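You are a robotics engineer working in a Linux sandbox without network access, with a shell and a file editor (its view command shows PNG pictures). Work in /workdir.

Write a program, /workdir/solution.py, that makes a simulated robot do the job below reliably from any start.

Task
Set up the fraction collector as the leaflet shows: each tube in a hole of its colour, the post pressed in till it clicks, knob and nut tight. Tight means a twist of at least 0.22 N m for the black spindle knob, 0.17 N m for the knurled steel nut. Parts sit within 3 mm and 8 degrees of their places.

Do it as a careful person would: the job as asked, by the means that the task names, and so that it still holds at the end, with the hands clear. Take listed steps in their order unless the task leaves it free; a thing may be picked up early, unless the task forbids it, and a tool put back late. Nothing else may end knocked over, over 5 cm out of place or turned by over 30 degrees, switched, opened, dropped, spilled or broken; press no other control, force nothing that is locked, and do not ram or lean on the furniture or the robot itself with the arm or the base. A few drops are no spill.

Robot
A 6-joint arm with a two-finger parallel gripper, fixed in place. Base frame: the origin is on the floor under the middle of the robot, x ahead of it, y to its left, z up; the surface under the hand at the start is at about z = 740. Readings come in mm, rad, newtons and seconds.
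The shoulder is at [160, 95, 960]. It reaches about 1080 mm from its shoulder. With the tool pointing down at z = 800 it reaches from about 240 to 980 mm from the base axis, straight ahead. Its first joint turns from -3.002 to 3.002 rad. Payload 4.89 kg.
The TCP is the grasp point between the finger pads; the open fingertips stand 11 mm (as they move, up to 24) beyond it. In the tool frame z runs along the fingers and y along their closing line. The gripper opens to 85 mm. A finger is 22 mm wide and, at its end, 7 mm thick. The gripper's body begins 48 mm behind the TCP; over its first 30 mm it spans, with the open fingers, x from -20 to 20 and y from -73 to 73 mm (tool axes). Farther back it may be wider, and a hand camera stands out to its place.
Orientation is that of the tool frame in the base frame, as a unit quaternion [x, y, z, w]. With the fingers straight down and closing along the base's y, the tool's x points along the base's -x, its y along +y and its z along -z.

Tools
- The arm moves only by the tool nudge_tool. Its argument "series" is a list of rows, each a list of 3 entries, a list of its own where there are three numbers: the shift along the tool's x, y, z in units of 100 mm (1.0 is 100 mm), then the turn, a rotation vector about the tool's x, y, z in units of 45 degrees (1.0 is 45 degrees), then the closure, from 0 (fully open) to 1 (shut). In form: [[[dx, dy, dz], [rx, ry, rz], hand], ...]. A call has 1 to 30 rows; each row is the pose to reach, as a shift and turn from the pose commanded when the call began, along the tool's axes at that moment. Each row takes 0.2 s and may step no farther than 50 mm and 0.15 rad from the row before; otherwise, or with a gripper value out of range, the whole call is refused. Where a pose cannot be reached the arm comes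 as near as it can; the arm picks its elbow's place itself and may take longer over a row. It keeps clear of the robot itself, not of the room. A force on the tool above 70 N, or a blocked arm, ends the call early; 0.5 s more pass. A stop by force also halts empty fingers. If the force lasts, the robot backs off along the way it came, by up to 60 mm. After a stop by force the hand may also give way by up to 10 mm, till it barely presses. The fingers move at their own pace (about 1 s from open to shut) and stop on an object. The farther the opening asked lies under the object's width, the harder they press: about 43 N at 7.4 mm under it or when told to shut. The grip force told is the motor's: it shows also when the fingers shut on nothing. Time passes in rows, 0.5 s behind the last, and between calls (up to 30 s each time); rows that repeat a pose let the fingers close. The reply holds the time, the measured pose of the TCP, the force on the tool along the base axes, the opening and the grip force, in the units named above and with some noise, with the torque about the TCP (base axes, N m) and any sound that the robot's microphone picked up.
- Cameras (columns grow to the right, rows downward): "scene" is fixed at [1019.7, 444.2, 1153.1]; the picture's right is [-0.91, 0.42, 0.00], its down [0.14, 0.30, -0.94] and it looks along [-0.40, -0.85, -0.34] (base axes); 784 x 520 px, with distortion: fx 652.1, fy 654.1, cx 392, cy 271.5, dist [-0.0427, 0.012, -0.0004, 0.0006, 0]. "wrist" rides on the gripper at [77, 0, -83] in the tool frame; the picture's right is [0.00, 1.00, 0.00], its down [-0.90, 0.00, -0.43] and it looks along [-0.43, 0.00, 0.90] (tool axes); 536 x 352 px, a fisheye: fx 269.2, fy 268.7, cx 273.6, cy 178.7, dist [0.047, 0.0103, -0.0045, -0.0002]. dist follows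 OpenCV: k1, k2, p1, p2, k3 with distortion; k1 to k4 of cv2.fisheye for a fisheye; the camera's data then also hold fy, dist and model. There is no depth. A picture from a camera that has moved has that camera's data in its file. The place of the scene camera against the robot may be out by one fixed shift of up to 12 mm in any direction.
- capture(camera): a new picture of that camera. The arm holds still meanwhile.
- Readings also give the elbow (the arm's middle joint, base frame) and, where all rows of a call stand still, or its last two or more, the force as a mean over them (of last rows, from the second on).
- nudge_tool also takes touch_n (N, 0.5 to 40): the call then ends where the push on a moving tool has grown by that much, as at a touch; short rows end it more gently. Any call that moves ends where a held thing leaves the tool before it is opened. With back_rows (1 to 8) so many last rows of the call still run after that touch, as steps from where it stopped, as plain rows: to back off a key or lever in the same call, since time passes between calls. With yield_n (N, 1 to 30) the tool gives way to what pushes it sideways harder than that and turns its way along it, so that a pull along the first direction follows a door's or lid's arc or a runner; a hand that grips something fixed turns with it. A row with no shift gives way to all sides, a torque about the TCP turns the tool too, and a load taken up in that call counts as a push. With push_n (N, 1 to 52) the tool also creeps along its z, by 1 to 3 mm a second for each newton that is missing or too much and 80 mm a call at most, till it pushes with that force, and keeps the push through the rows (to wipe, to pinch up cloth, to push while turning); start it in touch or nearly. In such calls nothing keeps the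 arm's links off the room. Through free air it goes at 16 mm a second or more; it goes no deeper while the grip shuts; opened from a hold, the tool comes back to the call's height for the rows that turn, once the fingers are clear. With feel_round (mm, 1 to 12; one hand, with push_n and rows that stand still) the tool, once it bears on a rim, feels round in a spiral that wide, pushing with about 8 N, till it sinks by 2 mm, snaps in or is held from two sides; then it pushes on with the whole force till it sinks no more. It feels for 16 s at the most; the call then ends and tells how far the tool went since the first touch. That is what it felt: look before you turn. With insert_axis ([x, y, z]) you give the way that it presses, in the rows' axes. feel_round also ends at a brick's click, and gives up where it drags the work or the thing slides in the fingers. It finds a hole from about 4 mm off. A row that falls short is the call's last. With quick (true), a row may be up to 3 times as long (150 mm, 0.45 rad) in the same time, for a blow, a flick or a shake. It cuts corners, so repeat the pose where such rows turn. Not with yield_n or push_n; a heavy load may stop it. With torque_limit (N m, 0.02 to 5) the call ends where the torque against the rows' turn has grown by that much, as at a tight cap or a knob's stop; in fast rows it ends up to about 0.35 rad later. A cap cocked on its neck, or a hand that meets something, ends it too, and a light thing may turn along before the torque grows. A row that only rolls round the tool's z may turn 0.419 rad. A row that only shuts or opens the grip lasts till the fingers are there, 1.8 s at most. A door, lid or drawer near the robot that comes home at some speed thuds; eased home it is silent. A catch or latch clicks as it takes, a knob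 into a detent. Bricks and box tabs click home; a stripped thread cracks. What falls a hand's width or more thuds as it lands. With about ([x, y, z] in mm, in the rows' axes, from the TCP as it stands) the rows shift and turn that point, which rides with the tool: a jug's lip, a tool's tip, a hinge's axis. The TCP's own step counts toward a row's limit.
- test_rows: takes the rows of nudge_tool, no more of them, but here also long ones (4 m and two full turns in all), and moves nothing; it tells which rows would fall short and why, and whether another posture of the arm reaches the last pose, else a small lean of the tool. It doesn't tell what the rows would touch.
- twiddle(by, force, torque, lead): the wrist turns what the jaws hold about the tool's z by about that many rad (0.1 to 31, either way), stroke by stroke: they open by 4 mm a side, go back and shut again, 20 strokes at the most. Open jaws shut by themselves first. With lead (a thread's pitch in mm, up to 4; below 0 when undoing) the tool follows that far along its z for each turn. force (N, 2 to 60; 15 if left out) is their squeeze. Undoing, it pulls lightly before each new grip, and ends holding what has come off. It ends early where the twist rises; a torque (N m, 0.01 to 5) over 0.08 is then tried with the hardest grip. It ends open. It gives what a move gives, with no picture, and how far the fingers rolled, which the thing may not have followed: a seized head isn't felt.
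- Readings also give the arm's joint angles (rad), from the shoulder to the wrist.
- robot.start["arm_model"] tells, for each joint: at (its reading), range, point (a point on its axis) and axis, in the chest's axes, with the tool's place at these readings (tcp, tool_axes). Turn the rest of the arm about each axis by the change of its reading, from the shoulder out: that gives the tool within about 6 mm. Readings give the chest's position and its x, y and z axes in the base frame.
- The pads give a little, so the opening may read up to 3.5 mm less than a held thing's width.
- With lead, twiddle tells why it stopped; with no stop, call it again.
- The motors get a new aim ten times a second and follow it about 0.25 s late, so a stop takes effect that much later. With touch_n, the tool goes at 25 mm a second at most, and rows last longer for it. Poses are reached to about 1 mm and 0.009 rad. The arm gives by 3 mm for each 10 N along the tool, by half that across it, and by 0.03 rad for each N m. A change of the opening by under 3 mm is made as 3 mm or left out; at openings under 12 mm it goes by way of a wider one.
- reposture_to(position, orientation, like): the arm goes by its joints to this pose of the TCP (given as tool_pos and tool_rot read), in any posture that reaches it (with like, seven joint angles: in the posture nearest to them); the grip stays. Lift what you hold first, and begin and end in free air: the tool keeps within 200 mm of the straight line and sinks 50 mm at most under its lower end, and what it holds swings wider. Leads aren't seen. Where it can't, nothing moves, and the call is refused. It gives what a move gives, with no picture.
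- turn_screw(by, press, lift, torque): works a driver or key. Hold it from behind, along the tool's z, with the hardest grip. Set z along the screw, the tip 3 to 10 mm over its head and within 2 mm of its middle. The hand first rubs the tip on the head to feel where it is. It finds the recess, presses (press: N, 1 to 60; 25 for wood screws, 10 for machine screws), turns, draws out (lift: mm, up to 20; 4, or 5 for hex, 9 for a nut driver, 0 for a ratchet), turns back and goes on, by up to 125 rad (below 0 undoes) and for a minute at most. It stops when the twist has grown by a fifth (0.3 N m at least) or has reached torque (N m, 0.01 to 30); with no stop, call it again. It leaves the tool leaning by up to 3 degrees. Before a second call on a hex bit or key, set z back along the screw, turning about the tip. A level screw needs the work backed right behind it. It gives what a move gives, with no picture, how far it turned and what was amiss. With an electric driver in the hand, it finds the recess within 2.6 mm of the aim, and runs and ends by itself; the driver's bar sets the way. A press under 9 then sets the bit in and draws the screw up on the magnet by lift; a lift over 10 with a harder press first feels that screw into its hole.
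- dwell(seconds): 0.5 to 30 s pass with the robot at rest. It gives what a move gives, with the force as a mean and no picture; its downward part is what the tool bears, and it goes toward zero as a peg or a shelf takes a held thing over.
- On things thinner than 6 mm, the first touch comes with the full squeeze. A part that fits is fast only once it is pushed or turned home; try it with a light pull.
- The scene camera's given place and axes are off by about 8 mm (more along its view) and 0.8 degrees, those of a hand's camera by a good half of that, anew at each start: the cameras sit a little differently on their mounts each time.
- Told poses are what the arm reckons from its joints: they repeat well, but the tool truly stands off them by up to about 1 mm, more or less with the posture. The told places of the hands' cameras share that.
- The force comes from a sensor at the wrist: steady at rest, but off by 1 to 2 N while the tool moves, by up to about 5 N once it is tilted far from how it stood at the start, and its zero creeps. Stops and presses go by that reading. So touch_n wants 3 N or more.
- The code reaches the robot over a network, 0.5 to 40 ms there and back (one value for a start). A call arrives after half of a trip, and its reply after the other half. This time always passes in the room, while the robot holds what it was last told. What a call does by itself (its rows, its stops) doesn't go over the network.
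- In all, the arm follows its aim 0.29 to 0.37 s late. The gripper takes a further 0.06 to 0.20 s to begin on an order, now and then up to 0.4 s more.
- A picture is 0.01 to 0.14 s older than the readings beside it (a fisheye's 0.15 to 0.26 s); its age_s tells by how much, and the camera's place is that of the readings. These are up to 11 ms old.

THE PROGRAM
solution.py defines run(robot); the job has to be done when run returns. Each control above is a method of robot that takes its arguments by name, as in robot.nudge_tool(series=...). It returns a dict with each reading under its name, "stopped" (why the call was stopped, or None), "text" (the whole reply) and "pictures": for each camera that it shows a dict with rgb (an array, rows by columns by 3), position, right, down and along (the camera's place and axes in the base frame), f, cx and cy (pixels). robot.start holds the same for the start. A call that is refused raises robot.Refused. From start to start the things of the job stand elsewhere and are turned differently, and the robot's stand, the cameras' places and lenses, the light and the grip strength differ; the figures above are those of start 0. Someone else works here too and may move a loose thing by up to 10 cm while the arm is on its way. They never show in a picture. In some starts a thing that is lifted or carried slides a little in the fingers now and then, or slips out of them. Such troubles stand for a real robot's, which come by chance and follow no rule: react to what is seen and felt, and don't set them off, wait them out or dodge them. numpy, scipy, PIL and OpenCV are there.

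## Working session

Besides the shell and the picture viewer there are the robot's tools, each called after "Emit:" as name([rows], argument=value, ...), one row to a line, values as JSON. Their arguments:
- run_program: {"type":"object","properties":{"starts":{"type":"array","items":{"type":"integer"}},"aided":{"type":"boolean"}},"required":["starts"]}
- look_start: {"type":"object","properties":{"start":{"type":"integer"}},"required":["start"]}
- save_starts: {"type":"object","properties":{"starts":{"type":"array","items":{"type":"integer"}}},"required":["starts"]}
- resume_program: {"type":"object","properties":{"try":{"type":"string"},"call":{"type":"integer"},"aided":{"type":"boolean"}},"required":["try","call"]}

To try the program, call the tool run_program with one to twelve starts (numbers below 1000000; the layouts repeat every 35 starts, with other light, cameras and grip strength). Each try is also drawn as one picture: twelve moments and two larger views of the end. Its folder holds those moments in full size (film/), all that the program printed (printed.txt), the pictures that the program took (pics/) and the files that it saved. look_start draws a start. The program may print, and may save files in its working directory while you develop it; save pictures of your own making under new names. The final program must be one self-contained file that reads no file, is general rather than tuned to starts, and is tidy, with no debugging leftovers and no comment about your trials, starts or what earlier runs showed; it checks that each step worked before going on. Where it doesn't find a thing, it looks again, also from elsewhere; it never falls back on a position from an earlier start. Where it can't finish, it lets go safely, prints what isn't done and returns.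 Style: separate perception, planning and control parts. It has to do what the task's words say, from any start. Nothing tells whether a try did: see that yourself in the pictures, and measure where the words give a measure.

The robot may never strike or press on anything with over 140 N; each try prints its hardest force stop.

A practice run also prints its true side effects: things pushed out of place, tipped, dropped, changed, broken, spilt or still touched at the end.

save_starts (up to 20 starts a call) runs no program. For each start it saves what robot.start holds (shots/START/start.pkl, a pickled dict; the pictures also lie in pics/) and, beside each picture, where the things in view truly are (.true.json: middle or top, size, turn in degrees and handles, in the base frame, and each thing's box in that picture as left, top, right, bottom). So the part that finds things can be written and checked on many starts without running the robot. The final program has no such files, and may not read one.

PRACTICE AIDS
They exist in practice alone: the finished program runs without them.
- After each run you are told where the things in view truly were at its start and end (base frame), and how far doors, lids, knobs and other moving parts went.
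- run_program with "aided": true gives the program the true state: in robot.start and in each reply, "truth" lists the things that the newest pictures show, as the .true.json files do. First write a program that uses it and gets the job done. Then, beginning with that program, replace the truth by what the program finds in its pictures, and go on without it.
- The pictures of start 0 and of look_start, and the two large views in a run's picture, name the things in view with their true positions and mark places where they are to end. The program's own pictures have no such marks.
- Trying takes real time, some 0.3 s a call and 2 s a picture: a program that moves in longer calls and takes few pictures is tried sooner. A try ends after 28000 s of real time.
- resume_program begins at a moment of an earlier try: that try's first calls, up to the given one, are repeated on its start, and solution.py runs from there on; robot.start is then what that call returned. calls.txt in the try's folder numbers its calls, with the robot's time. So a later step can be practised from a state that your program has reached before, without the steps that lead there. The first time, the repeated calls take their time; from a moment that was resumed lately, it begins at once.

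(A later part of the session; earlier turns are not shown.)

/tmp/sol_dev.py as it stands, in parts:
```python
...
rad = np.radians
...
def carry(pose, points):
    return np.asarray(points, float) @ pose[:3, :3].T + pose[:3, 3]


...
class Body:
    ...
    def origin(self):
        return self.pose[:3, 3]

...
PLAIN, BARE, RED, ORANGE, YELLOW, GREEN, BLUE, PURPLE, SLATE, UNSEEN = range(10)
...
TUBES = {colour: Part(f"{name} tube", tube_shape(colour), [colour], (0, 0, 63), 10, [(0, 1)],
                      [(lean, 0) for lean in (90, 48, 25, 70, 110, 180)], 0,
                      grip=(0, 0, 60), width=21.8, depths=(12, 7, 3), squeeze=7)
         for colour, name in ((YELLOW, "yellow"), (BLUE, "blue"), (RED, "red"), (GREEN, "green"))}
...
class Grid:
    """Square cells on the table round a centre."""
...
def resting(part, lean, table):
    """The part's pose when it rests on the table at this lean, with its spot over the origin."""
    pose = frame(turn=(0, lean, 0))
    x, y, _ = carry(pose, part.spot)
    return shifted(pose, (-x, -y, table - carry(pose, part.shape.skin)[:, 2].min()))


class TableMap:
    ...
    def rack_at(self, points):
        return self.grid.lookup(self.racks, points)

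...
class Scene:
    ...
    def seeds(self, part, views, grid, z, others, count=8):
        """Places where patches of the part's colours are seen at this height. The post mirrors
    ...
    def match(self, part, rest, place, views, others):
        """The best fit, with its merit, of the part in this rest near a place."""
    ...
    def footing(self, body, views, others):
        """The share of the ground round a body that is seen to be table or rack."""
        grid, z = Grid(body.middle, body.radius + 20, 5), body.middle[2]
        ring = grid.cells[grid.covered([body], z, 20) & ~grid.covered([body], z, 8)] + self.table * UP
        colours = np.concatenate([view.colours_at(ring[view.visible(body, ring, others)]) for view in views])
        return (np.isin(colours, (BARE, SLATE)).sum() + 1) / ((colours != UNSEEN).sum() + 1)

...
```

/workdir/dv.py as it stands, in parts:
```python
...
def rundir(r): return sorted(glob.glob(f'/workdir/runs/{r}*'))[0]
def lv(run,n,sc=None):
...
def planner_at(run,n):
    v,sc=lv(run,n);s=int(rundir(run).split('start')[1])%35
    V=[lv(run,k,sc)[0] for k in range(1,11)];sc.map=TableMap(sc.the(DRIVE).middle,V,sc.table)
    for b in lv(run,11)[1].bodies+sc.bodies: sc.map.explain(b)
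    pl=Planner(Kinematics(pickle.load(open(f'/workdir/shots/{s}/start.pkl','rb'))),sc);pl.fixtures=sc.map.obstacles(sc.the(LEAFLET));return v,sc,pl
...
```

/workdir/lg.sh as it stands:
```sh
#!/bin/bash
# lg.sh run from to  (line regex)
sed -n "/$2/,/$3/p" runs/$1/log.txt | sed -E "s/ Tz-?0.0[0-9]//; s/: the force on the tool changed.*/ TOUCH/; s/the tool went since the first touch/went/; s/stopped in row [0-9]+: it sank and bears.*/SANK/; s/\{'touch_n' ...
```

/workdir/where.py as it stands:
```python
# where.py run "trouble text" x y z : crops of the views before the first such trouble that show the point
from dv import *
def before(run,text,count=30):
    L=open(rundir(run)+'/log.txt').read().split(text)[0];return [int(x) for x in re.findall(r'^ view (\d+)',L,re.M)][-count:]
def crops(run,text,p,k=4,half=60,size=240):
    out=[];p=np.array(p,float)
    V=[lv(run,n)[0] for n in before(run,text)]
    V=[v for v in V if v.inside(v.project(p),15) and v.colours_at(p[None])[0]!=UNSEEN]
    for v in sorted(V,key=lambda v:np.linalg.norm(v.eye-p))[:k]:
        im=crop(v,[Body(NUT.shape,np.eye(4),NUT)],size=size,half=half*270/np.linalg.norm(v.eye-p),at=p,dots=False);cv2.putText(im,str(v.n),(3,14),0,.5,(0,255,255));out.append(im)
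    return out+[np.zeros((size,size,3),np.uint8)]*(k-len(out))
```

View /workdir/pics/a.png

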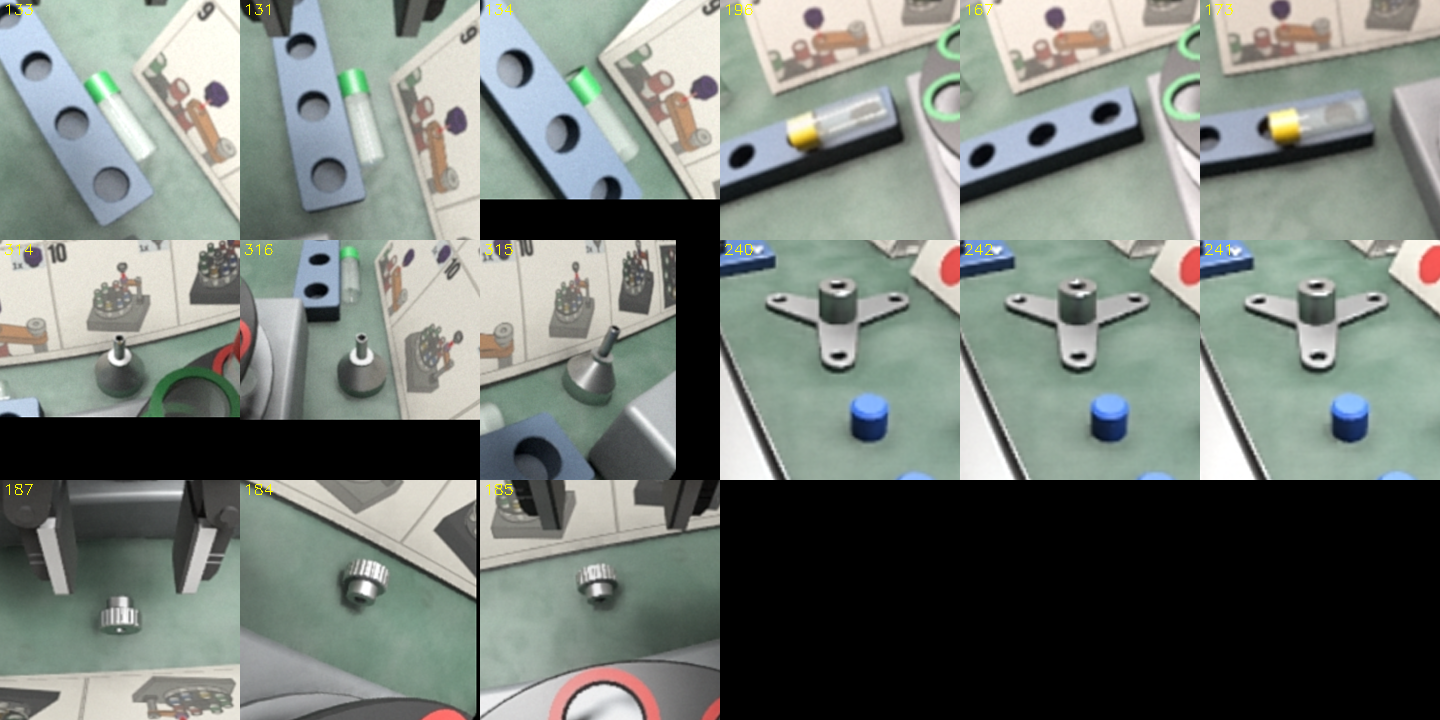

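```bash
cd /workdir; export OMP_NUM_THREADS=1; cat > t27.py <<'E'
from where import *
run='028_start71'
print([l for l in open(rundir(run)+'/log.txt').read().split('green tube was not found')[0].split('\n') if 'inspected' in l or 'search green' in l][-14:])
v,sc,pl=planner_at(run,131)
sc.bodies=[b for b in sc.bodies if not(b.part is TUBES[GREEN] and b not in sc.mounted and np.linalg.norm(b.origin[:2]-(448,659))<70)]
V=[lv(run,k,sc)[0] for k in (131,132,133,134)]
part=TUBES[GREEN];g=Grid(np.array([448,659,0.]),70,4);rest=resting(part,rad(90),sc.table)
S=sc.seeds(part,V,g,carry(rest,part.spot)[2],sc.bodies);print(S)
tr=sc.trust;sc.trust=lambda *a:1
for s in S[:2]:
    m,b=sc.match(part,rest,s,V,sc.bodies);print(m,b.middle,tr(b,V,sc.bodies),sc.footing(b,V,sc.bodies),sc.map.rack_at(b.middle))
E
python t27.py;  W=120 ./lg.sh 028_start4 "STEP red" "xxx" | sed -n '/t-55.0 o30 None/,/set_down/p' | grep -v "^ \.[0-9]* n" | head -24
```

```text
[' search green tube None  19s', ' search green tube None  18s', ' search green tube None  21s', ' search green tube None  12s', ' search green tube None  11s', ' search green tube None  15s', ' search green tube None  15s', ' search green tube None  21s', ' search green tube None  13s', ' search green tube None  15s', ' search green tube None  16s', ' search green tube None  16s', ' search green tube None  17s', ' search green tube None  12s']
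[[432. 683.   0.]]
0.3260069235857033 [448.739 696.157 752.213] 1.0 0.8346456692913385 False
 grasp red tube(464.8,388.1,13.1 y-143.9 l91) 514.7,329.0,24.4 h-50 t-55.0 o30 None slack 2.8 3.6s
 view 93 472.4,208.5,72.8 h-43 t-0.1
 view 94 514.6,328.8,62.6 h-50 t-55.1
 confirm [93, 94] 0.26 red tube(476.0,395.6,11.9 y-147.4 l91) d [11.2 7.5 -1.2]
 search red tube red tube(560.6,388.1,10.3 y-131.0 l90) 0.43 0s
 confirm [94] 0.57 red tube(560.8,387.8,10.2 y-141.4 l90) d [ 0.2 -0.3 -0.1]
 grasp red tube(560.8,387.8,10.2 y-141.4 l90) 514.8,349.3,27.8 h40 t0.0 o35 -1.5707963267948966 slack 8.0 1.4s
 view 95 496.3,476.3,71.3 h37 t-0.2
 view 96 515.5,349.4,61.4 h40 t0.2
 confirm [95, 96] 0.17 red tube(568.6,379.4,11.1 y61.9 l91) d [ 7.8 -8.4 0.9]
 search red tube None 2s
 view 97 492.2,326.5,185.1 h38 t-0.1
 view 98 666.7,241.3,144.1 h38 t-0.1
 view 99 454.5,517.5,143.9 h37 t0.1
 view 100 629.1,432.0,173.6 h38 t-15.9
 search red tube None 8s
 view 101 510.2,335.9,189.8 h37 t-0.2
 view 102 653.9,264.9,156.9 h37 t0.1
 view 103 481.2,492.4,156.4 h37 t0.1
 search red tube red tube(556.5,300.9,10.0 y128.2 l89) 0.27 5s
 inspected red tube(515.7,344.5,-0.9 y0.0) -> red tube(556.5,300.9,10.0 y128.2 l89)
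 grasp red tube(556.5,300.9,10.0 y128.2 l89) 510.9,353.6,25.5 h131 t-48.0 o35 None slack 4.4 0.6s
 view 104 537.7,490.4,50.2 h137 t-15.9
 view 105 511.1,353.3,61.6 h131 t-47.9
```

```bash
cd /workdir && ls && wc -l src/*.py && cat build.sh
```

```text
__pycache__
build.sh
cam.py
dv.py
e1.py
e2.py
e3.py
e4.py
ed.py
geo.py
ins.py
lay.py
lg.sh
lib0.py
lib1.py
log.txt
mount0.npy
old
pics
runs
shots
sm.py
solution.py
src
start0
sv.py
t1.py
t10.py
t11.py
t12.py
t13.py
t14.py
t15.py
t16.py
t17.py
t18.py
t19.py
t2.py
t20.py
t21.py
t22.py
t23.py
t24.py
t25.py
t26.py
t27.py
t3.py
t4.py
t4b.py
t5.py
t6.py
t7.py
t8.py
t9.py
tools.py
v3.py
where.py
   283 src/1_geometry.py
   159 src/2_parts.py
   282 src/3_vision.py
   364 src/4_scene.py
   320 src/5_planning.py
   167 src/6_control.py
   492 src/7_job.py
    80 src/dev_hook.py
  2147 total
#!/bin/bash
# build.sh [dev]
cd /workdir
cat src/[0-9]*.py > solution.py
[ "$1" = dev ] && cat src/dev_hook.py >> solution.py
[ -n "$2" ] && echo "DROP=$2" >> solution.py
python -m py_compile solution.py && (python -m pyflakes solution.py 2>/dev/null; wc -l solution.py)
```

```bash
cd /workdir && cat src/1_geometry.py src/2_parts.py
```

```text
"""Sets up the fraction collector with the wrist camera and the wrist's force sensor.

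Parts: geometry (shapes), perception, planning, control, and the job itself.
Lengths are in mm, angles in rad, forces in N. Poses are 4 x 4 matrices in the base frame.
"""
import copy
from collections import namedtuple
from functools import cached_property, lru_cache
from itertools import islice, product

import cv2
import numpy as np
from scipy import ndimage
from scipy.spatial import ConvexHull, cKDTree
from scipy.spatial.transform import Rotation

rad = np.radians
UP = np.array([0.0, 0.0, 1.0])
NOMINAL_TABLE = 740.0


class Trouble(Exception):
    """A step did not work."""


# ======================================================================================
# Geometry
# ======================================================================================

def frame(origin=(0, 0, 0), turn=(0, 0, 0)):
    pose = np.eye(4)
    pose[:3, :3] = Rotation.from_rotvec(turn).as_matrix()
    pose[:3, 3] = origin
    return pose


def standing(x, y, z, yaw=0.0):
    return frame((x, y, z), (0, 0, yaw))


def carry(pose, points):
    return np.asarray(points, float) @ pose[:3, :3].T + pose[:3, 3]


def inverse(pose):
    return np.linalg.inv(pose)


def shifted(pose, shift):
    return frame(shift) @ pose


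def turned(pose, turn, about):
    return frame(about, turn) @ frame(-np.asarray(about)) @ pose


def unit(vectors):
    return vectors / (np.linalg.norm(vectors, axis=-1, keepdims=True) + 1e-12)


def wrap(angle):
    return (angle + np.pi) % (2 * np.pi) - np.pi


def yaw_of(pose):
    return np.arctan2(pose[1, 0], pose[0, 0])


def lean_of(pose):
    return np.arccos(np.clip(pose[2, 2], -1, 1))


def angle_between(first, second):
    return Rotation.from_matrix(first[:3, :3].T @ second[:3, :3]).magnitude()


def level(angle):
    """The level unit vector with this bearing."""
    return np.array([np.cos(angle), np.sin(angle), 0.0])


def circle(radius, at=(0, 0), count=12):
    angles = (np.arange(count) + 0.5) * 2 * np.pi / count
    return np.c_[np.cos(angles), np.sin(angles)] * radius + at


def rectangle(x, y):
    return np.array([(x[0], y[0]), (x[1], y[0]), (x[1], y[1]), (x[0], y[1])], float)


def at_height(outline, z):
    return np.c_[outline, np.full(len(outline), float(z))]


class Shape:
    """Convex pieces, with the edges that a camera sees and points on their skin.

    An edge point is a row of position, tangent and side radius. With a side radius it lies
    on an axis, and stands for the outline of a round wall that far to the side.
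    The first pieces may be clear, and hide nothing.
    """

    FACES = 14

    def __init__(self):
        self.planes = np.zeros((0, self.FACES, 4))
        self.clear_pieces = 0
        self.edges = np.zeros((0, 7))
        self.skin = np.zeros((0, 3))
        self.normals = np.zeros((0, 3))
        self.paint = np.zeros(0, int)

    def piece(self, lower, upper, paint=-1, spacing=5.0):
        """Adds the solid between two outlines that have the same number of corners."""
        corners = np.vstack([lower, upper])
        planes = np.unique(ConvexHull(corners).equations.round(5), axis=0)
        self.planes = np.concatenate([self.planes, np.resize(planes, (1, self.FACES, 4))])
        low, high = corners.min(0), corners.max(0)
        axes = [np.linspace(a, b, int((b - a) / spacing) + 2) for a, b in zip(low, high)]
        grid = np.stack(np.meshgrid(*axes), -1).reshape(-1, 3)
        heights = grid @ planes[:, :3].T + planes[:, 3]
        depth, face = heights.max(1), heights.argmax(1)
        near = (depth > -0.6 * spacing) & (depth < 0.4 * spacing)
        normals = planes[face[near], :3]
        return self.dab(corners, -1).dab(grid[near] - depth[near, None] * normals, paint, normals)

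    def dab(self, points, paint, normals=UP):
        self.skin = np.vstack([self.skin, points])
        self.normals = np.vstack([self.normals, np.broadcast_to(normals, np.shape(points))])
        self.paint = np.r_[self.paint, np.full(len(points), paint)]
        return self

    def block(self, x, y, z, paint=-1, spacing=5.0):
        outline = rectangle(x, y)
        return self.piece(at_height(outline, z[0]), at_height(outline, z[1]), paint, spacing)

    def drum(self, radius, z, paint=-1, at=(0, 0), walls=True):
        """Adds a cylinder, or with two radii a cone."""
        radii = np.broadcast_to(radius, 2)
        ends = [at_height(circle(r, at), height) for r, height in zip(radii, z)]
        self.piece(*ends, paint)
        if walls:
            count = int(np.clip((z[1] - z[0]) / 3.0, 2, 8))
            for share in (np.arange(count) + 1) / (count + 1):
                r, height = np.interp(share, (0, 1), radii), np.interp(share, (0, 1), z)
                self._add([(*at, height, 0, 0, 1, side * r) for side in (-1, 1)])
        return self

    def rim(self, radius, z, at=(0, 0), arc=(0, 2 * np.pi)):
        count = int(np.clip(radius * 1.8, 10, 40) * (arc[1] - arc[0]) / (2 * np.pi)) + 1
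        for angle in arc[0] + (np.arange(count) + 0.5) / count * (arc[1] - arc[0]):
            point = level(angle) * radius + (*at, z)
            self._add([(*point, *level(angle + np.pi / 2), 0)])
        return self

    def line(self, start, end):
        start, end = np.array(start, float), np.array(end, float)
        count = int(np.clip(np.linalg.norm(end - start) / 3.5, 3, 14))
        for share in (np.arange(count) + 1) / (count + 1):
            self._add([(*(start + share * (end - start)), *unit(end - start), 0)])
        return self

    def border(self, outline, z):
        corners = at_height(outline, z)
        for start, end in zip(corners, np.roll(corners, -1, 0)):
            self.line(start, end)
        return self

    def uprights(self, outline, z):
        for corner in outline:
            self.line((*corner, z[0]), (*corner, z[1]))
        return self

    def _add(self, rows):
        self.edges = np.vstack([self.edges, rows])


class Body:
    """A shape at a pose."""

    def __init__(self, shape, pose, part=None):
        self.shape, self.pose, self.part = shape, pose, part
        low, high = shape.skin.min(0), shape.skin.max(0)
        self.centre, self.radius = (low + high) / 2, np.linalg.norm(high - low) / 2

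    @property
    def origin(self):
        return self.pose[:3, 3]

    @property
    def middle(self):
        return carry(self.pose, self.centre)

    @property
    def spot(self):
        return carry(self.pose, self.part.spot)

    @property
    def skin(self):
        return carry(self.pose, self.shape.skin)

    @property
    def is_level(self):
        """Whether it stands upright or upside down. Only a plate can rest at a slight lean."""
        return abs(self.pose[2, 2]) > np.cos(rad(2.5 if self.part in PLATES else 10))

    def at(self, pose):
        return Body(self.shape, pose, self.part)

    def levelled(self):
        axis = self.pose[:3, 2]
        return self.at(turned(self.pose, np.cross(axis, np.sign(axis[2]) * UP), self.middle))

    def distance(self, points):
        """How far points lie outside the body (too little near its corners)."""
        local = carry(inverse(self.pose), points)
        planes = self.shape.planes
        heights = local @ planes[..., :3].reshape(-1, 3).T + planes[..., 3].ravel()
        return heights.reshape(len(local), len(planes), -1).max(2).min(1)

    def hides(self, eye, points, grow=-0.6):
        """Which points are hidden from the eye by the body, grown by so much."""
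        hidden = np.zeros(len(points), bool)
        rays = points - eye
        share = np.clip(rays @ (self.middle - eye) / (rays * rays).sum(1), 0, 1)
        near = np.linalg.norm(eye + share[:, None] * rays - self.middle, axis=1) < self.radius + 3
        if near.any():
            planes = self.shape.planes[self.shape.clear_pieces:]
            start = planes[..., :3] @ carry(inverse(self.pose), eye) + planes[..., 3] - grow
            rate = rays[near] @ self.pose[:3, :3] @ planes[..., :3].reshape(-1, 3).T
            rate = rate.reshape(-1, *start.shape) + 1e-9
            crossing = -start / rate
            enters = np.where(rate < 0, crossing, 0).max(2)
            leaves = np.where(rate > 0, crossing, 1).min(2)
            hidden[near] = (np.maximum(enters, 0) < np.minimum(leaves, 1)).any(1)
        return hidden


def fingertip(opening):
    """How far the fingertips stand beyond the TCP."""
    return np.sqrt(57.0 ** 2 - (opening / 2 - 5.2) ** 2) - 32.5


@lru_cache(None)
def fingers_shape(opening):
    shape, gap, tip = Shape(), opening / 2, fingertip(opening)
    for side in (-1, 1):
        for x, y, z in ((11, (gap, gap + 7.5), (tip - 38, tip)),
                        (11, (gap + 7, gap + 14), (tip - 45, tip - 7)),
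                        (19, (gap + 1, gap + 34), (tip - 62, tip - 38)),
                        (19, (min(gap, 20), 68 + opening / 8), (-100, tip - 58))):
            shape.block((-x, x), np.sort(side * np.array(y)), z, spacing=30)
    return shape.block((-21, 21), (-45, 45), (-107, -48), spacing=30)


@lru_cache(None)
def housing_shape():
    shape = Shape()
    shape.block((-57, -20), (-19, 19), (-130, -88), spacing=30)
    shape.block((64, 104), (-22, 22), (-125, -84), spacing=30)
    shape.block((20, 80), (-12, 12), (-140, -100), spacing=30)
    shape.block((-38, 38), (-38, 38), (-190, -95), spacing=30)
    return shape.block((-50, 50), (-50, 50), (-300, -190), spacing=60)


def hand_bodies(tool, opening):
    return [Body(fingers_shape(round(opening)), tool), Body(housing_shape(), tool)]


def tool_pose(position, heading, tilt=0.0):
    """The hand with a level closing line. Its camera looks along the heading, and a positive
    tilt swings the fingers that way."""
    return frame(position, (0, 0, heading)) @ frame(turn=(0, np.pi - tilt, 0))


def heading_of(tool):
    return np.arctan2(-tool[0, 1], tool[1, 1])


def tilt_of(tool):
    return np.arctan2(tool[:3, 2] @ level(heading_of(tool)), -tool[2, 2])


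# ======================================================================================
# The parts. A part's frame has its origin in the middle of its underside, z up.
# ======================================================================================

PLAIN, BARE, RED, ORANGE, YELLOW, GREEN, BLUE, PURPLE, SLATE, UNSEEN = range(10)

DECK, RACK = 49.0, 24.0
SOCKET = np.array([100.0, 41.0])
ARM_SPAN = 59.2
HOLE_CIRCLE = 58.0
HOLES = [(colour, level(rad(angle))[:2] * HOLE_CIRCLE) for colour, angle in (
    (YELLOW, -90), (BLUE, -45), (BLUE, 0), (RED, 45), (RED, 90),
    (GREEN, 135), (GREEN, 180), (GREEN, 225))]


def square(side, at=(0, 0)):
    return rectangle((-side / 2, side / 2), (-side / 2, side / 2)) + at


def add_square_bar(shape, side, z, paint=PLAIN, at=(0, 0), bevel=0.0):
    outline = square(side, at)
    shape.piece(at_height(outline, z[0]), at_height(outline, z[1]), paint)
    return shape.border(square(side - 2 * bevel, at), z[1]).uprights(square(side - bevel, at), z)


def add_spindle(shape):
    shape.drum(17.6, (49, 56), PLAIN, walls=False).rim(17.4, 56)
    shape.drum(7.0, (56, 110.5), PLAIN, walls=False).rim(7.7, 110.5, arc=rad((-35, 215)))
    return shape.drum(4.0, (110.5, 124), PLAIN).rim(3.0, 124)


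def add_socket(shape):
    add_square_bar(shape, 28, (50, 74.5), at=SOCKET, bevel=0.7)
    return shape.border(square(16.3, SOCKET), 74.5)


def drive_shape():
    """The origin is under the spindle, and the front faces -y."""
    shape = Shape().block((-84, 126), (-91.5, 84.5), (0, 48.5), PLAIN, spacing=9)
    shape.border(rectangle((-82.5, 124.5), (-90.2, 83.2)), 49)
    return add_socket(add_spindle(shape))


def turntable_shape():
    shape = Shape().drum(76, (0, 4), PLAIN, walls=False).rim(76, 3.5)
    return shape.drum(15.5, (4, 36), PLAIN).rim(15.2, 36).rim(8.6, 36)


def disc_shape(holes):
    shape = Shape().drum(76, (0, 5), walls=False).rim(76, 4.5)
    shape.drum(15.5, (5, 20), PLAIN).rim(15.2, 20).rim(8.6, 20, arc=rad((-45, 225)))
    for colour, centre in holes:
        shape.rim(12.5, 5.8, centre).rim(16.5, 5.8, centre)
        shape.dab(at_height(circle(14.5, centre), 5.8), colour)
    return shape


def knob_shape():
    shape = Shape().drum(12.8, (0, 8), PLAIN).rim(12.6, 0).rim(4.4, 0)
    return shape.drum(17.5, (8, 22), PLAIN).rim(17.0, 22).rim(17.3, 8).rim(4.4, 22)


def nut_shape():
    shape = Shape().drum(7.4, (0, 8), PLAIN).rim(7.2, 0).rim(3.5, 0)
    return shape.drum(12.3, (8, 18), PLAIN).rim(11.9, 18).rim(12.1, 8).rim(3.5, 18)


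def tube_shape(colour):
    shape = Shape().drum(10.9, (0, 53)).rim(10.1, 2.2)
    shape.clear_pieces = 1
    shape.drum(11.9, (53, 71.6), colour).rim(12, 71.6).rim(8.8, 71.6).rim(11.9, 53)
    glossy_top = shape.normals[:, 2] > 0.5
    shape.paint[glossy_top] = -1
    return shape


def post_shape():
    shape = add_square_bar(Shape(), 14, (0, 94), bevel=0.4).uprights(square(13.6), (24, 92)).border(square(13), 0)
    add_square_bar(shape, 9.6, (94, 105), bevel=0.3)
    return shape.drum(3, (105, 116), PLAIN).rim(2.1, 116)


def arm_shape():
    """The origin is under the square hole, and the round hole lies toward -x."""
    far = (-ARM_SPAN, 0)
    ends = np.vstack([circle(12)[[9, 10, 11, 0, 1, 2]], circle(14, far)[3:9]])
    shape = Shape().piece(at_height(ends, 0), at_height(ends, 12), ORANGE)
    for z in (0, 12):
        shape.rim(11.4, z, arc=rad((-88, 88))).rim(13.3, z, far, arc=rad((88, 272)))
        for side in (-1, 1):
            shape.line((0, side * 11.4, z), (-ARM_SPAN, side * 13.3, z))
        shape.border(square(10.8), z).rim(9.25, z, far)
    return shape


def counter_shape():
    shape = Shape().drum(8, (0, 11), PLAIN).rim(7.3, 0).rim(4.6, 0)
    return shape.drum(14, (11, 25), PURPLE).rim(13.5, 25).rim(13.5, 11).rim(4.6, 25)


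def cup_shape():
    shape = Shape().drum(3.8, (0, 18), PLAIN).drum(7, (18, 22), PLAIN, walls=False)
    shape.drum((7, 19), (22, 40), PLAIN)
    return shape.drum(19, (40, 51), PLAIN).rim(19.1, 51).rim(17.7, 51)


def leaflet_shape():
    """The origin is at the middle of its foot, and it leans back toward +y."""
    def face(x, up):
        return np.array([x, up * np.sin(rad(30)), up * np.cos(rad(30))])

    lower = [face(-210, 0), face(210, 0), (210, 200, 0), (-210, 200, 0)]
    upper = [face(-210, 309), face(210, 309), face(210, 309) + (0, 45, 0), face(-210, 309) + (0, 45, 0)]
    shape = Shape().piece(lower, upper, PLAIN, spacing=14)
    for x, up in (((-210, 210), (7, 309)), ((113, 192), (18, 86))):
        corners = [face(*corner) for corner in rectangle(x, up)]
        for start, end in zip(corners, corners[1:] + corners[:1]):
            shape.line(start, end)
    return shape


# A part is first sought as a patch of some colours and radius round a spot of it. It has usual
# and rare rests, each a lean in degrees and a height over the table. It looks the same again
# after a turn by its period (0: any turn). The fingers take it at the grip point, where it has
# that width, with their tips at one of the depths beyond that point, and squeeze it by so much.
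Part = namedtuple("Part", "name shape colours spot patch rests rare_rests period grip width depths squeeze",
                  defaults=([(0, 0)], [], 360, None, None, None, None))
FLAT, EITHER_WAY, ON_ITS_SIDE = [(0, 0)], [(0, 0), (180, 0)], [(90, 0)]
PROPPED_UP = [(lean, 0) for lean in (9, 19, 30, 42)]

DRIVE = Part("drive", drive_shape(), [PLAIN], (21, -3.5, 49), 90)
SPINDLE = Part("spindle", add_spindle(Shape()), [PLAIN], (0, 0, 105), 8, period=0)
POST_SOCKET = Part("socket", add_socket(Shape()), [PLAIN], (*SOCKET, 74), 14)
LEAFLET = Part("leaflet", leaflet_shape(), [PLAIN], (0, 0, 0), 0)
TURNTABLE = Part("turntable", turntable_shape(), [PLAIN], (0, 0, 4), 68, FLAT, PROPPED_UP, 0,
                 grip=(0, 0, 27), width=31, depths=(11, 7), squeeze=12)
DISC = Part("tube disc", disc_shape(HOLES), [RED, YELLOW, GREEN, BLUE], (0, 0, 6), 76, FLAT, PROPPED_UP,
            grip=(0, 0, 14), width=31, depths=(6, 3), squeeze=12)
BLANK_DISC = DISC._replace(name="blank disc", shape=disc_shape([]), period=0)
KNOB = Part("knob", knob_shape(), [PLAIN], (0, 0, 15), 14, EITHER_WAY, ON_ITS_SIDE, 0,
            grip=(0, 0, 15), width=35, depths=(8, 4, 1), squeeze=8)
NUT = Part("nut", nut_shape(), [PLAIN], (0, 0, 13), 10, EITHER_WAY, ON_ITS_SIDE, 0,
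           grip=(0, 0, 13), width=24.2, depths=(6, 3, 0), squeeze=8)
POST = Part("post", post_shape(), [PLAIN], (0, 0, 100), 7, [(0, 4)], ON_ITS_SIDE, 90,
            grip=(0, 0, 80), width=14, depths=(16, 8, 2, -1), squeeze=14)
ARM = Part("drip arm", arm_shape(), [ORANGE], (-30.6, 0, 8), 40, FLAT, [(lean, 0) for lean in (16, -16, 35, -35)],
           grip=(-1, 0, 7), width=24.5, depths=(4, 1), squeeze=8)
COUNTER = Part("drop counter", counter_shape(), [PURPLE], (0, 0, 18), 11, EITHER_WAY, ON_ITS_SIDE, 0,
               grip=(0, 0, 18), width=28, depths=(4.5, 1.5, -1), squeeze=8)
CUP = Part("drip cup", cup_shape(), [PLAIN], (0, 0, 45), 15, FLAT, [(180, 0), (71, 0)], 0,
           grip=(0, 0, 45), width=38, depths=(9, 5), squeeze=7)
TUBES = {colour: Part(f"{name} tube", tube_shape(colour), [colour], (0, 0, 63), 10, [(0, 1)],
                      [(lean, 0) for lean in (90, 48, 25, 70, 110, 180)], 0,
                      grip=(0, 0, 60), width=21.8, depths=(12, 7, 3), squeeze=7)
         for colour, name in ((YELLOW, "yellow"), (BLUE, "blue"), (RED, "red"), (GREEN, "green"))}
PLATES, RACKED = [TURNTABLE, DISC, BLANK_DISC], [POST, *TUBES.values()]
LOOSE_PARTS = [TURNTABLE, ARM, COUNTER, *(TUBES[colour] for colour, _ in HOLES), KNOB, CUP, NUT, POST]
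```

```bash
cd /workdir && cat src/3_vision.py
```

```text
# ======================================================================================
# Perception: pictures
# ======================================================================================

class Camera:
    """What is learnt about the wrist camera: how it sits on its mount, and its colour cast."""

    def __init__(self):
        self.mount = np.zeros(6)
        self.cast = np.zeros(2)


class View:
    """A picture of the wrist camera, with the hand as it stood."""

    def __init__(self, picture, tool, opening, camera):
        self.picture, self.tool, self.camera = picture, tool, camera
        self.fingers, self.load = hand_bodies(tool, opening)[0], None
        self.image = cv2.GaussianBlur(picture["rgb"].astype(np.float32), (0, 0), 0.6)
        self.size = np.array(self.image.shape[1::-1])
        self.told_eye = np.array(picture["position"], float)
        self.told_axes = Rotation.from_matrix([picture[k] for k in ("right", "down", "along")])
        self.focal = np.array([picture["f"], picture["fy"]])
        self.centre = np.array([picture["cx"], picture["cy"]])
        self._flows, self._placed = {}, (None, None)

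    @property
    def eye(self):
        return self._placement()[0]

    @property
    def axes(self):
        return self._placement()[1]

    def _placement(self):
        mount = self.camera.mount
        if self._placed[0] is not mount:
            eye = self.told_eye + mount[:3] @ self.told_axes.as_matrix()
            self._placed = mount, (eye, (Rotation.from_rotvec(mount[3:]) * self.told_axes).as_matrix())
        return self._placed[1]

    def imagined_from(self, tool, opening, load=None):
        """This view's geometry with the hand elsewhere, to tell what would be seen there."""
        move, view = tool @ inverse(self.tool), copy.copy(self)
        view.tool, view.fingers, view.load = tool, hand_bodies(tool, opening)[0], load
        view.told_eye = carry(move, self.told_eye)
        view.told_axes = self.told_axes * Rotation.from_matrix(move[:3, :3]).inv()
        view._placed = (None, None)
        return view

    def project(self, points):
        local = (points - self.eye) @ self.axes.T
        aside = np.hypot(local[..., 0], local[..., 1]) + 1e-9
        angle = np.minimum(np.arctan2(aside, local[..., 2]), 1.5)
        bent = angle * np.polyval([*self.picture["dist"][::-1], 1], angle * angle)
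        return local[..., :2] * (bent / aside)[..., None] * self.focal + self.centre

    def rays(self, pixels):
        lens = np.array([[self.focal[0], 0, self.centre[0]], [0, self.focal[1], self.centre[1]], [0, 0, 1]])
        flat = cv2.fisheye.undistortPoints(np.array(pixels, float).reshape(-1, 1, 2), lens,
                                           np.array(self.picture["dist"], float))
        return unit(np.c_[flat[:, 0], np.ones(len(flat))] @ self.axes)

    def aside(self, point, shift):
        """The part of a shift at this point that lies across the line of sight."""
        return np.linalg.norm(np.cross(shift, unit(point - self.eye)))

    def inside(self, pixels, margin=4):
        return np.all((pixels > margin) & (pixels < self.size - 1 - margin), axis=-1)

    @cached_property
    def hand_mask(self):
        columns, rows = np.meshgrid(*(np.arange(1.5, n, 4) for n in self.size))
        ends = self.eye + 400 * self.rays(np.c_[columns.ravel(), rows.ravel()])
        mask = self.fingers.hides(self.eye, ends, 0).reshape(rows.shape).astype(np.uint8)
        return cv2.resize(mask, self.size, interpolation=cv2.INTER_NEAREST) > 0

    @property
    def chroma(self):
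        logs = np.log(cv2.GaussianBlur(self.image, (0, 0), 0.6) + 4)
        return logs[..., [0, 2]] - logs[..., 1:2]

    def colour_cast(self):
        """The chroma of neutral grey, judged from the dark fingers."""
        dark = self.hand_mask & (self.image.max(2) < np.percentile(self.image.max(2)[self.hand_mask], 40))
        return np.median(self.chroma[dark], axis=0) - (0.03, -0.07)

    @cached_property
    def colours(self):
        """The colour class of each pixel."""
        red, blue = np.moveaxis(self.chroma - self.camera.cast, 2, 0)
        hue, strength = np.degrees(np.arctan2(blue, red)) % 360, np.hypot(red, blue)
        colours = np.full(hue.shape, PLAIN, np.uint8)
        for colour, middle, width, least in (
                (BARE, 215, 32, 0.06), (GREEN, 215, 25, 0.37), (SLATE, 135, 35, 0.12),
                (BLUE, 130, 25, 0.42), (PURPLE, 58, 28, 0.15), (RED, 0, 20, 0.17),
                (ORANGE, 309, 27, 0.33), (YELLOW, 269, 14, 0.3)):
            colours[(np.abs((hue - middle + 180) % 360 - 180) < width) & (strength > least)] = colour
        colours[self.hand_mask] = UNSEEN
        return colours

    def colours_at(self, points):
        pixels = self.project(points)
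        column, row = np.moveaxis(np.clip(pixels + 0.5, 0, self.size - 1).astype(int), -1, 0)
        return np.where(self.inside(pixels, 1), self.colours[row, column], UNSEEN)

    def flow(self, blur):
        """Edge directions as doubled angles, with a length of about 1 on a clear edge."""
        if blur not in self._flows:
            logs = np.log(self.image + 25)
            dx, dy = (cv2.Sobel(logs, cv2.CV_32F, *order) / 8 for order in ((1, 0), (0, 1)))
            energy = (dx * dx + dy * dy).sum(2)
            flow = np.dstack([(dx * dx - dy * dy).sum(2), 2 * (dx * dy).sum(2)])
            flow /= (cv2.GaussianBlur(energy, (0, 0), 1.2) + 0.003)[..., None]
            self._flows[blur] = cv2.GaussianBlur(flow, (0, 0), blur) * np.hypot(1, blur / 1.3) * 0.7
        return self._flows[blur]

    @cached_property
    def detail(self):
        """How dense the edges are round each pixel."""
        return cv2.GaussianBlur(np.linalg.norm(self.flow(0.5), axis=2), (0, 0), 2.0) * ~self.hand_mask

    def sample(self, field, pixels):
        return cv2.remap(field, pixels.astype(np.float32), None, cv2.INTER_LINEAR)

    def visible(self, body, points, others):
        seen = self.inside(self.project(points))
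        for other, grow in [(body, -0.6), (self.fingers, 1.0), (self.load, 1.0)] + [(other, 0.5) for other in others]:
            if other and seen.any():
                seen[seen] = ~other.hides(self.eye, points[seen], grow)
        return seen

    def outline(self, body, others):
        """The body's edge points that can be seen, with their normals in the picture."""
        edges = body.shape.edges
        points, tangents = carry(body.pose, edges[:, :3]), edges[:, 3:6] @ body.pose[:3, :3].T
        sideways = np.cross(tangents, unit(self.eye - points))
        points = points + edges[:, 6:] * unit(sideways)
        seen = self.visible(body, points, others) & (np.linalg.norm(sideways, axis=1) > 0.2)
        points, tangents = points[seen], tangents[seen]
        along = unit(self.project(points + 0.1 * tangents) - self.project(points))
        return points, along[:, ::-1] * (1, -1)

    def share_shown(self, body, others):
        """The share of the body's edges on the camera's side that are in the picture and not hidden."""
        points = carry(body.pose, body.shape.edges[:, :3])
        points = points[~body.hides(self.eye, points)]
        return self.visible(body, points, others).mean()

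    def nearest_edges(self, pixels, normals, reach):
        """How far along its normal each point lies from an edge, and how clear that edge is."""
        steps = np.arange(-reach - 1, reach + 1.01, 0.25)
        line = pixels[:, None] + steps[None, :, None] * normals[:, None]
        profile = np.log(self.sample(self.image, line) + 25)
        slope, steps = np.linalg.norm(profile[:, 4:] - profile[:, :-4], axis=2), steps[3:-3]
        before, middle, after = slope[:, :-2], slope[:, 1:-1], slope[:, 2:]
        merit = middle * ((middle >= before) & (middle > after)) * np.exp(-0.5 * (steps / reach) ** 2)
        best = np.arange(len(pixels)), merit.argmax(1)
        bend = np.minimum(before[best] - 2 * middle[best] + after[best], -1e-6)
        offsets = steps[best[1]] + np.clip(0.125 * (before[best] - after[best]) / bend, -0.25, 0.25)
        return offsets, np.clip((merit[best] - 0.04) / 0.12, 0, 1)


# ======================================================================================
# Perception: fitting a body to pictures
# ======================================================================================

def nearby(body, bodies, span=330):
    return [other for other in bodies if other is not body
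            and np.linalg.norm(other.middle - body.middle) < span + other.radius]


def showing(body, views, others):
    """The views that show the body, nearest first."""
    shown = [view for view in views if len(view.outline(body, others)[0]) > 0.12 * len(body.shape.edges)]
    return sorted(shown, key=lambda view: np.linalg.norm(view.eye - body.middle))


def best_of(candidates):
    return max(candidates, key=lambda item: item[0], default=(0.0, None))


def agreement(body, views, others, shifts=np.zeros((1, 3)), blur=0.5):
    """How well edges and colours agree with the body at each shift, about 1 at best."""
    edge_sum, colour_sum, edge_count, colour_count = 0, 0, 0, 0
    shape = body.shape
    facing_up = shape.normals @ body.pose[2, :3] > 0.45
    painted = np.flatnonzero((shape.paint > PLAIN) | (shape.paint == PLAIN) & facing_up)
    painted = painted[::len(painted) // 100 + 1]
    skin = carry(body.pose, shape.skin[painted])
    for view in views:
        points, normals = view.outline(body, others)
        if len(points) < 5:
            continue
        weight = 1 / np.linalg.norm(view.eye - body.middle) ** 2 * 300 ** 2
        flow = view.sample(view.flow(blur), view.project(points + shifts[:, None]))
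        doubled = np.c_[normals[:, 0] ** 2 - normals[:, 1] ** 2, 2 * normals[:, 0] * normals[:, 1]]
        edge_sum += weight * np.minimum((flow * doubled).sum(2), 1).sum(1)
        edge_count += weight * len(points)
        seen = view.visible(body, skin, others)
        found, paint = view.colours_at(skin[seen] + shifts[:, None]), shape.paint[painted][seen]
        right, dull = (found == paint).sum(1), ((found == SLATE) & (paint == BLUE)).sum(1)
        colour_sum += weight * (right + np.minimum(dull, 2 * right))
        colour_count += weight * seen.sum()
    edges = edge_sum / (edge_count + 0.05 * len(shape.edges)) + np.zeros(len(shifts))
    return edges, colour_sum / (colour_count + 1e-6) + np.zeros(len(shifts))


def merit(body, views, others, shifts=np.zeros((1, 3)), blur=0.5):
    edges, colours = agreement(body, views, others, shifts, blur)
    return edges * (0.3 + 0.7 * np.minimum(colours / 0.4, 1)) + 0.05 * colours


def scan(body, poses, views, others, span, step, axes=np.eye(3)[:2]):
    """The poses, each at its best shift along the axes, best first."""
    ticks = np.arange(-round(span / step), round(span / step) + 1) * step
    shifts = np.stack(np.meshgrid(*[ticks] * len(axes)), -1).reshape(-1, len(axes)) @ axes
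    distance = min(np.linalg.norm(view.eye - body.middle) for view in views)
    blur = 1.0 if step * 270 / distance < 2.6 else 2.0
    found = []
    for pose in poses:
        merits = merit(body.at(pose), views, others, shifts, blur)
        found.append((merits.max(), shifted(pose, shifts[merits.argmax()])))
    return [pose for _, pose in sorted(found, key=lambda item: -item[0])]


def edge_equations(body, view, others, reach):
    """For each edge point: its place, its pixel error, that error's gradient, and a weight."""
    points, normals = view.outline(body, others)
    if len(points) == 0:
        return points, np.zeros(0), points, np.zeros(0)
    pixels = view.project(points)
    errors, weights = view.nearest_edges(pixels, normals, reach)
    moved = view.project(points[:, None] + 0.1 * np.eye(3)) - pixels[:, None]
    return points, errors, (moved * normals[:, None]).sum(2) / 0.1, weights


def robust_solve(matrix, errors, weights, prior, spread, reach):
    """Least squares that discounts outliers, for a step with the given prior and spread."""
    scale = max(0.3, reach / 4)
    step = np.zeros(matrix.shape[1])
    for round_ in range(6):
        soft = scale * (3 if round_ < 2 else 1)
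        share = weights / (1 + ((errors - matrix @ step) / soft) ** 2)
        normal = (matrix.T * share) @ matrix + np.diag(1 / spread ** 2)
        step = np.linalg.solve(normal, (matrix.T * share) @ errors + prior / spread ** 2)
    return step


def refine(body, views, others, spread, axes=np.eye(3), reaches=(3, 2.5, 2, 1.5, 1.5), about=None):
    """The body moved onto its edges. The spread tells how far it may shift along the axes
    and turn about them."""
    total = np.zeros(6)
    about = body.middle if about is None else about
    for reach in reaches:
        rows = [edge_equations(body, view, others, reach) for view in views]
        points, errors, slopes, weights = (np.concatenate(column) for column in zip(*rows))
        matrix = np.c_[slopes @ axes, np.cross(points - about, slopes) @ axes]
        step = robust_solve(matrix, errors, weights, -total, np.array(spread, float), reach)
        total += step
        body = body.at(shifted(turned(body.pose, axes @ step[3:], about), axes @ step[:3]))
        about = about + axes @ step[:3]
    return body


def calibrate(camera, body, height, views, others, reaches):
    """Fits the camera's mount together with the place of a level body that lies at about
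    this height. Returns the body."""
    spread = np.array([50, 50, 0.5, 0.5, 8, 8, 8, 0.012, 0.012, 0.012])
    for reach in reaches:
        rows = []
        for view in views:
            points, errors, slopes, weights = edge_equations(body, view, others, reach)
            rows.append((np.c_[slopes, np.cross(points - body.origin, slopes)[:, 2], -slopes @ view.axes.T,
                               np.cross(points - view.eye, slopes) @ view.axes.T], errors, weights))
        prior = np.r_[0, 0, height - body.origin[2], 0, -camera.mount]
        step = robust_solve(*(np.concatenate(column) for column in zip(*rows)), prior, spread, reach)
        body = body.at(shifted(turned(body.pose, step[3] * UP, body.origin), step[:3]))
        camera.mount = camera.mount + step[4:]
    return body
```

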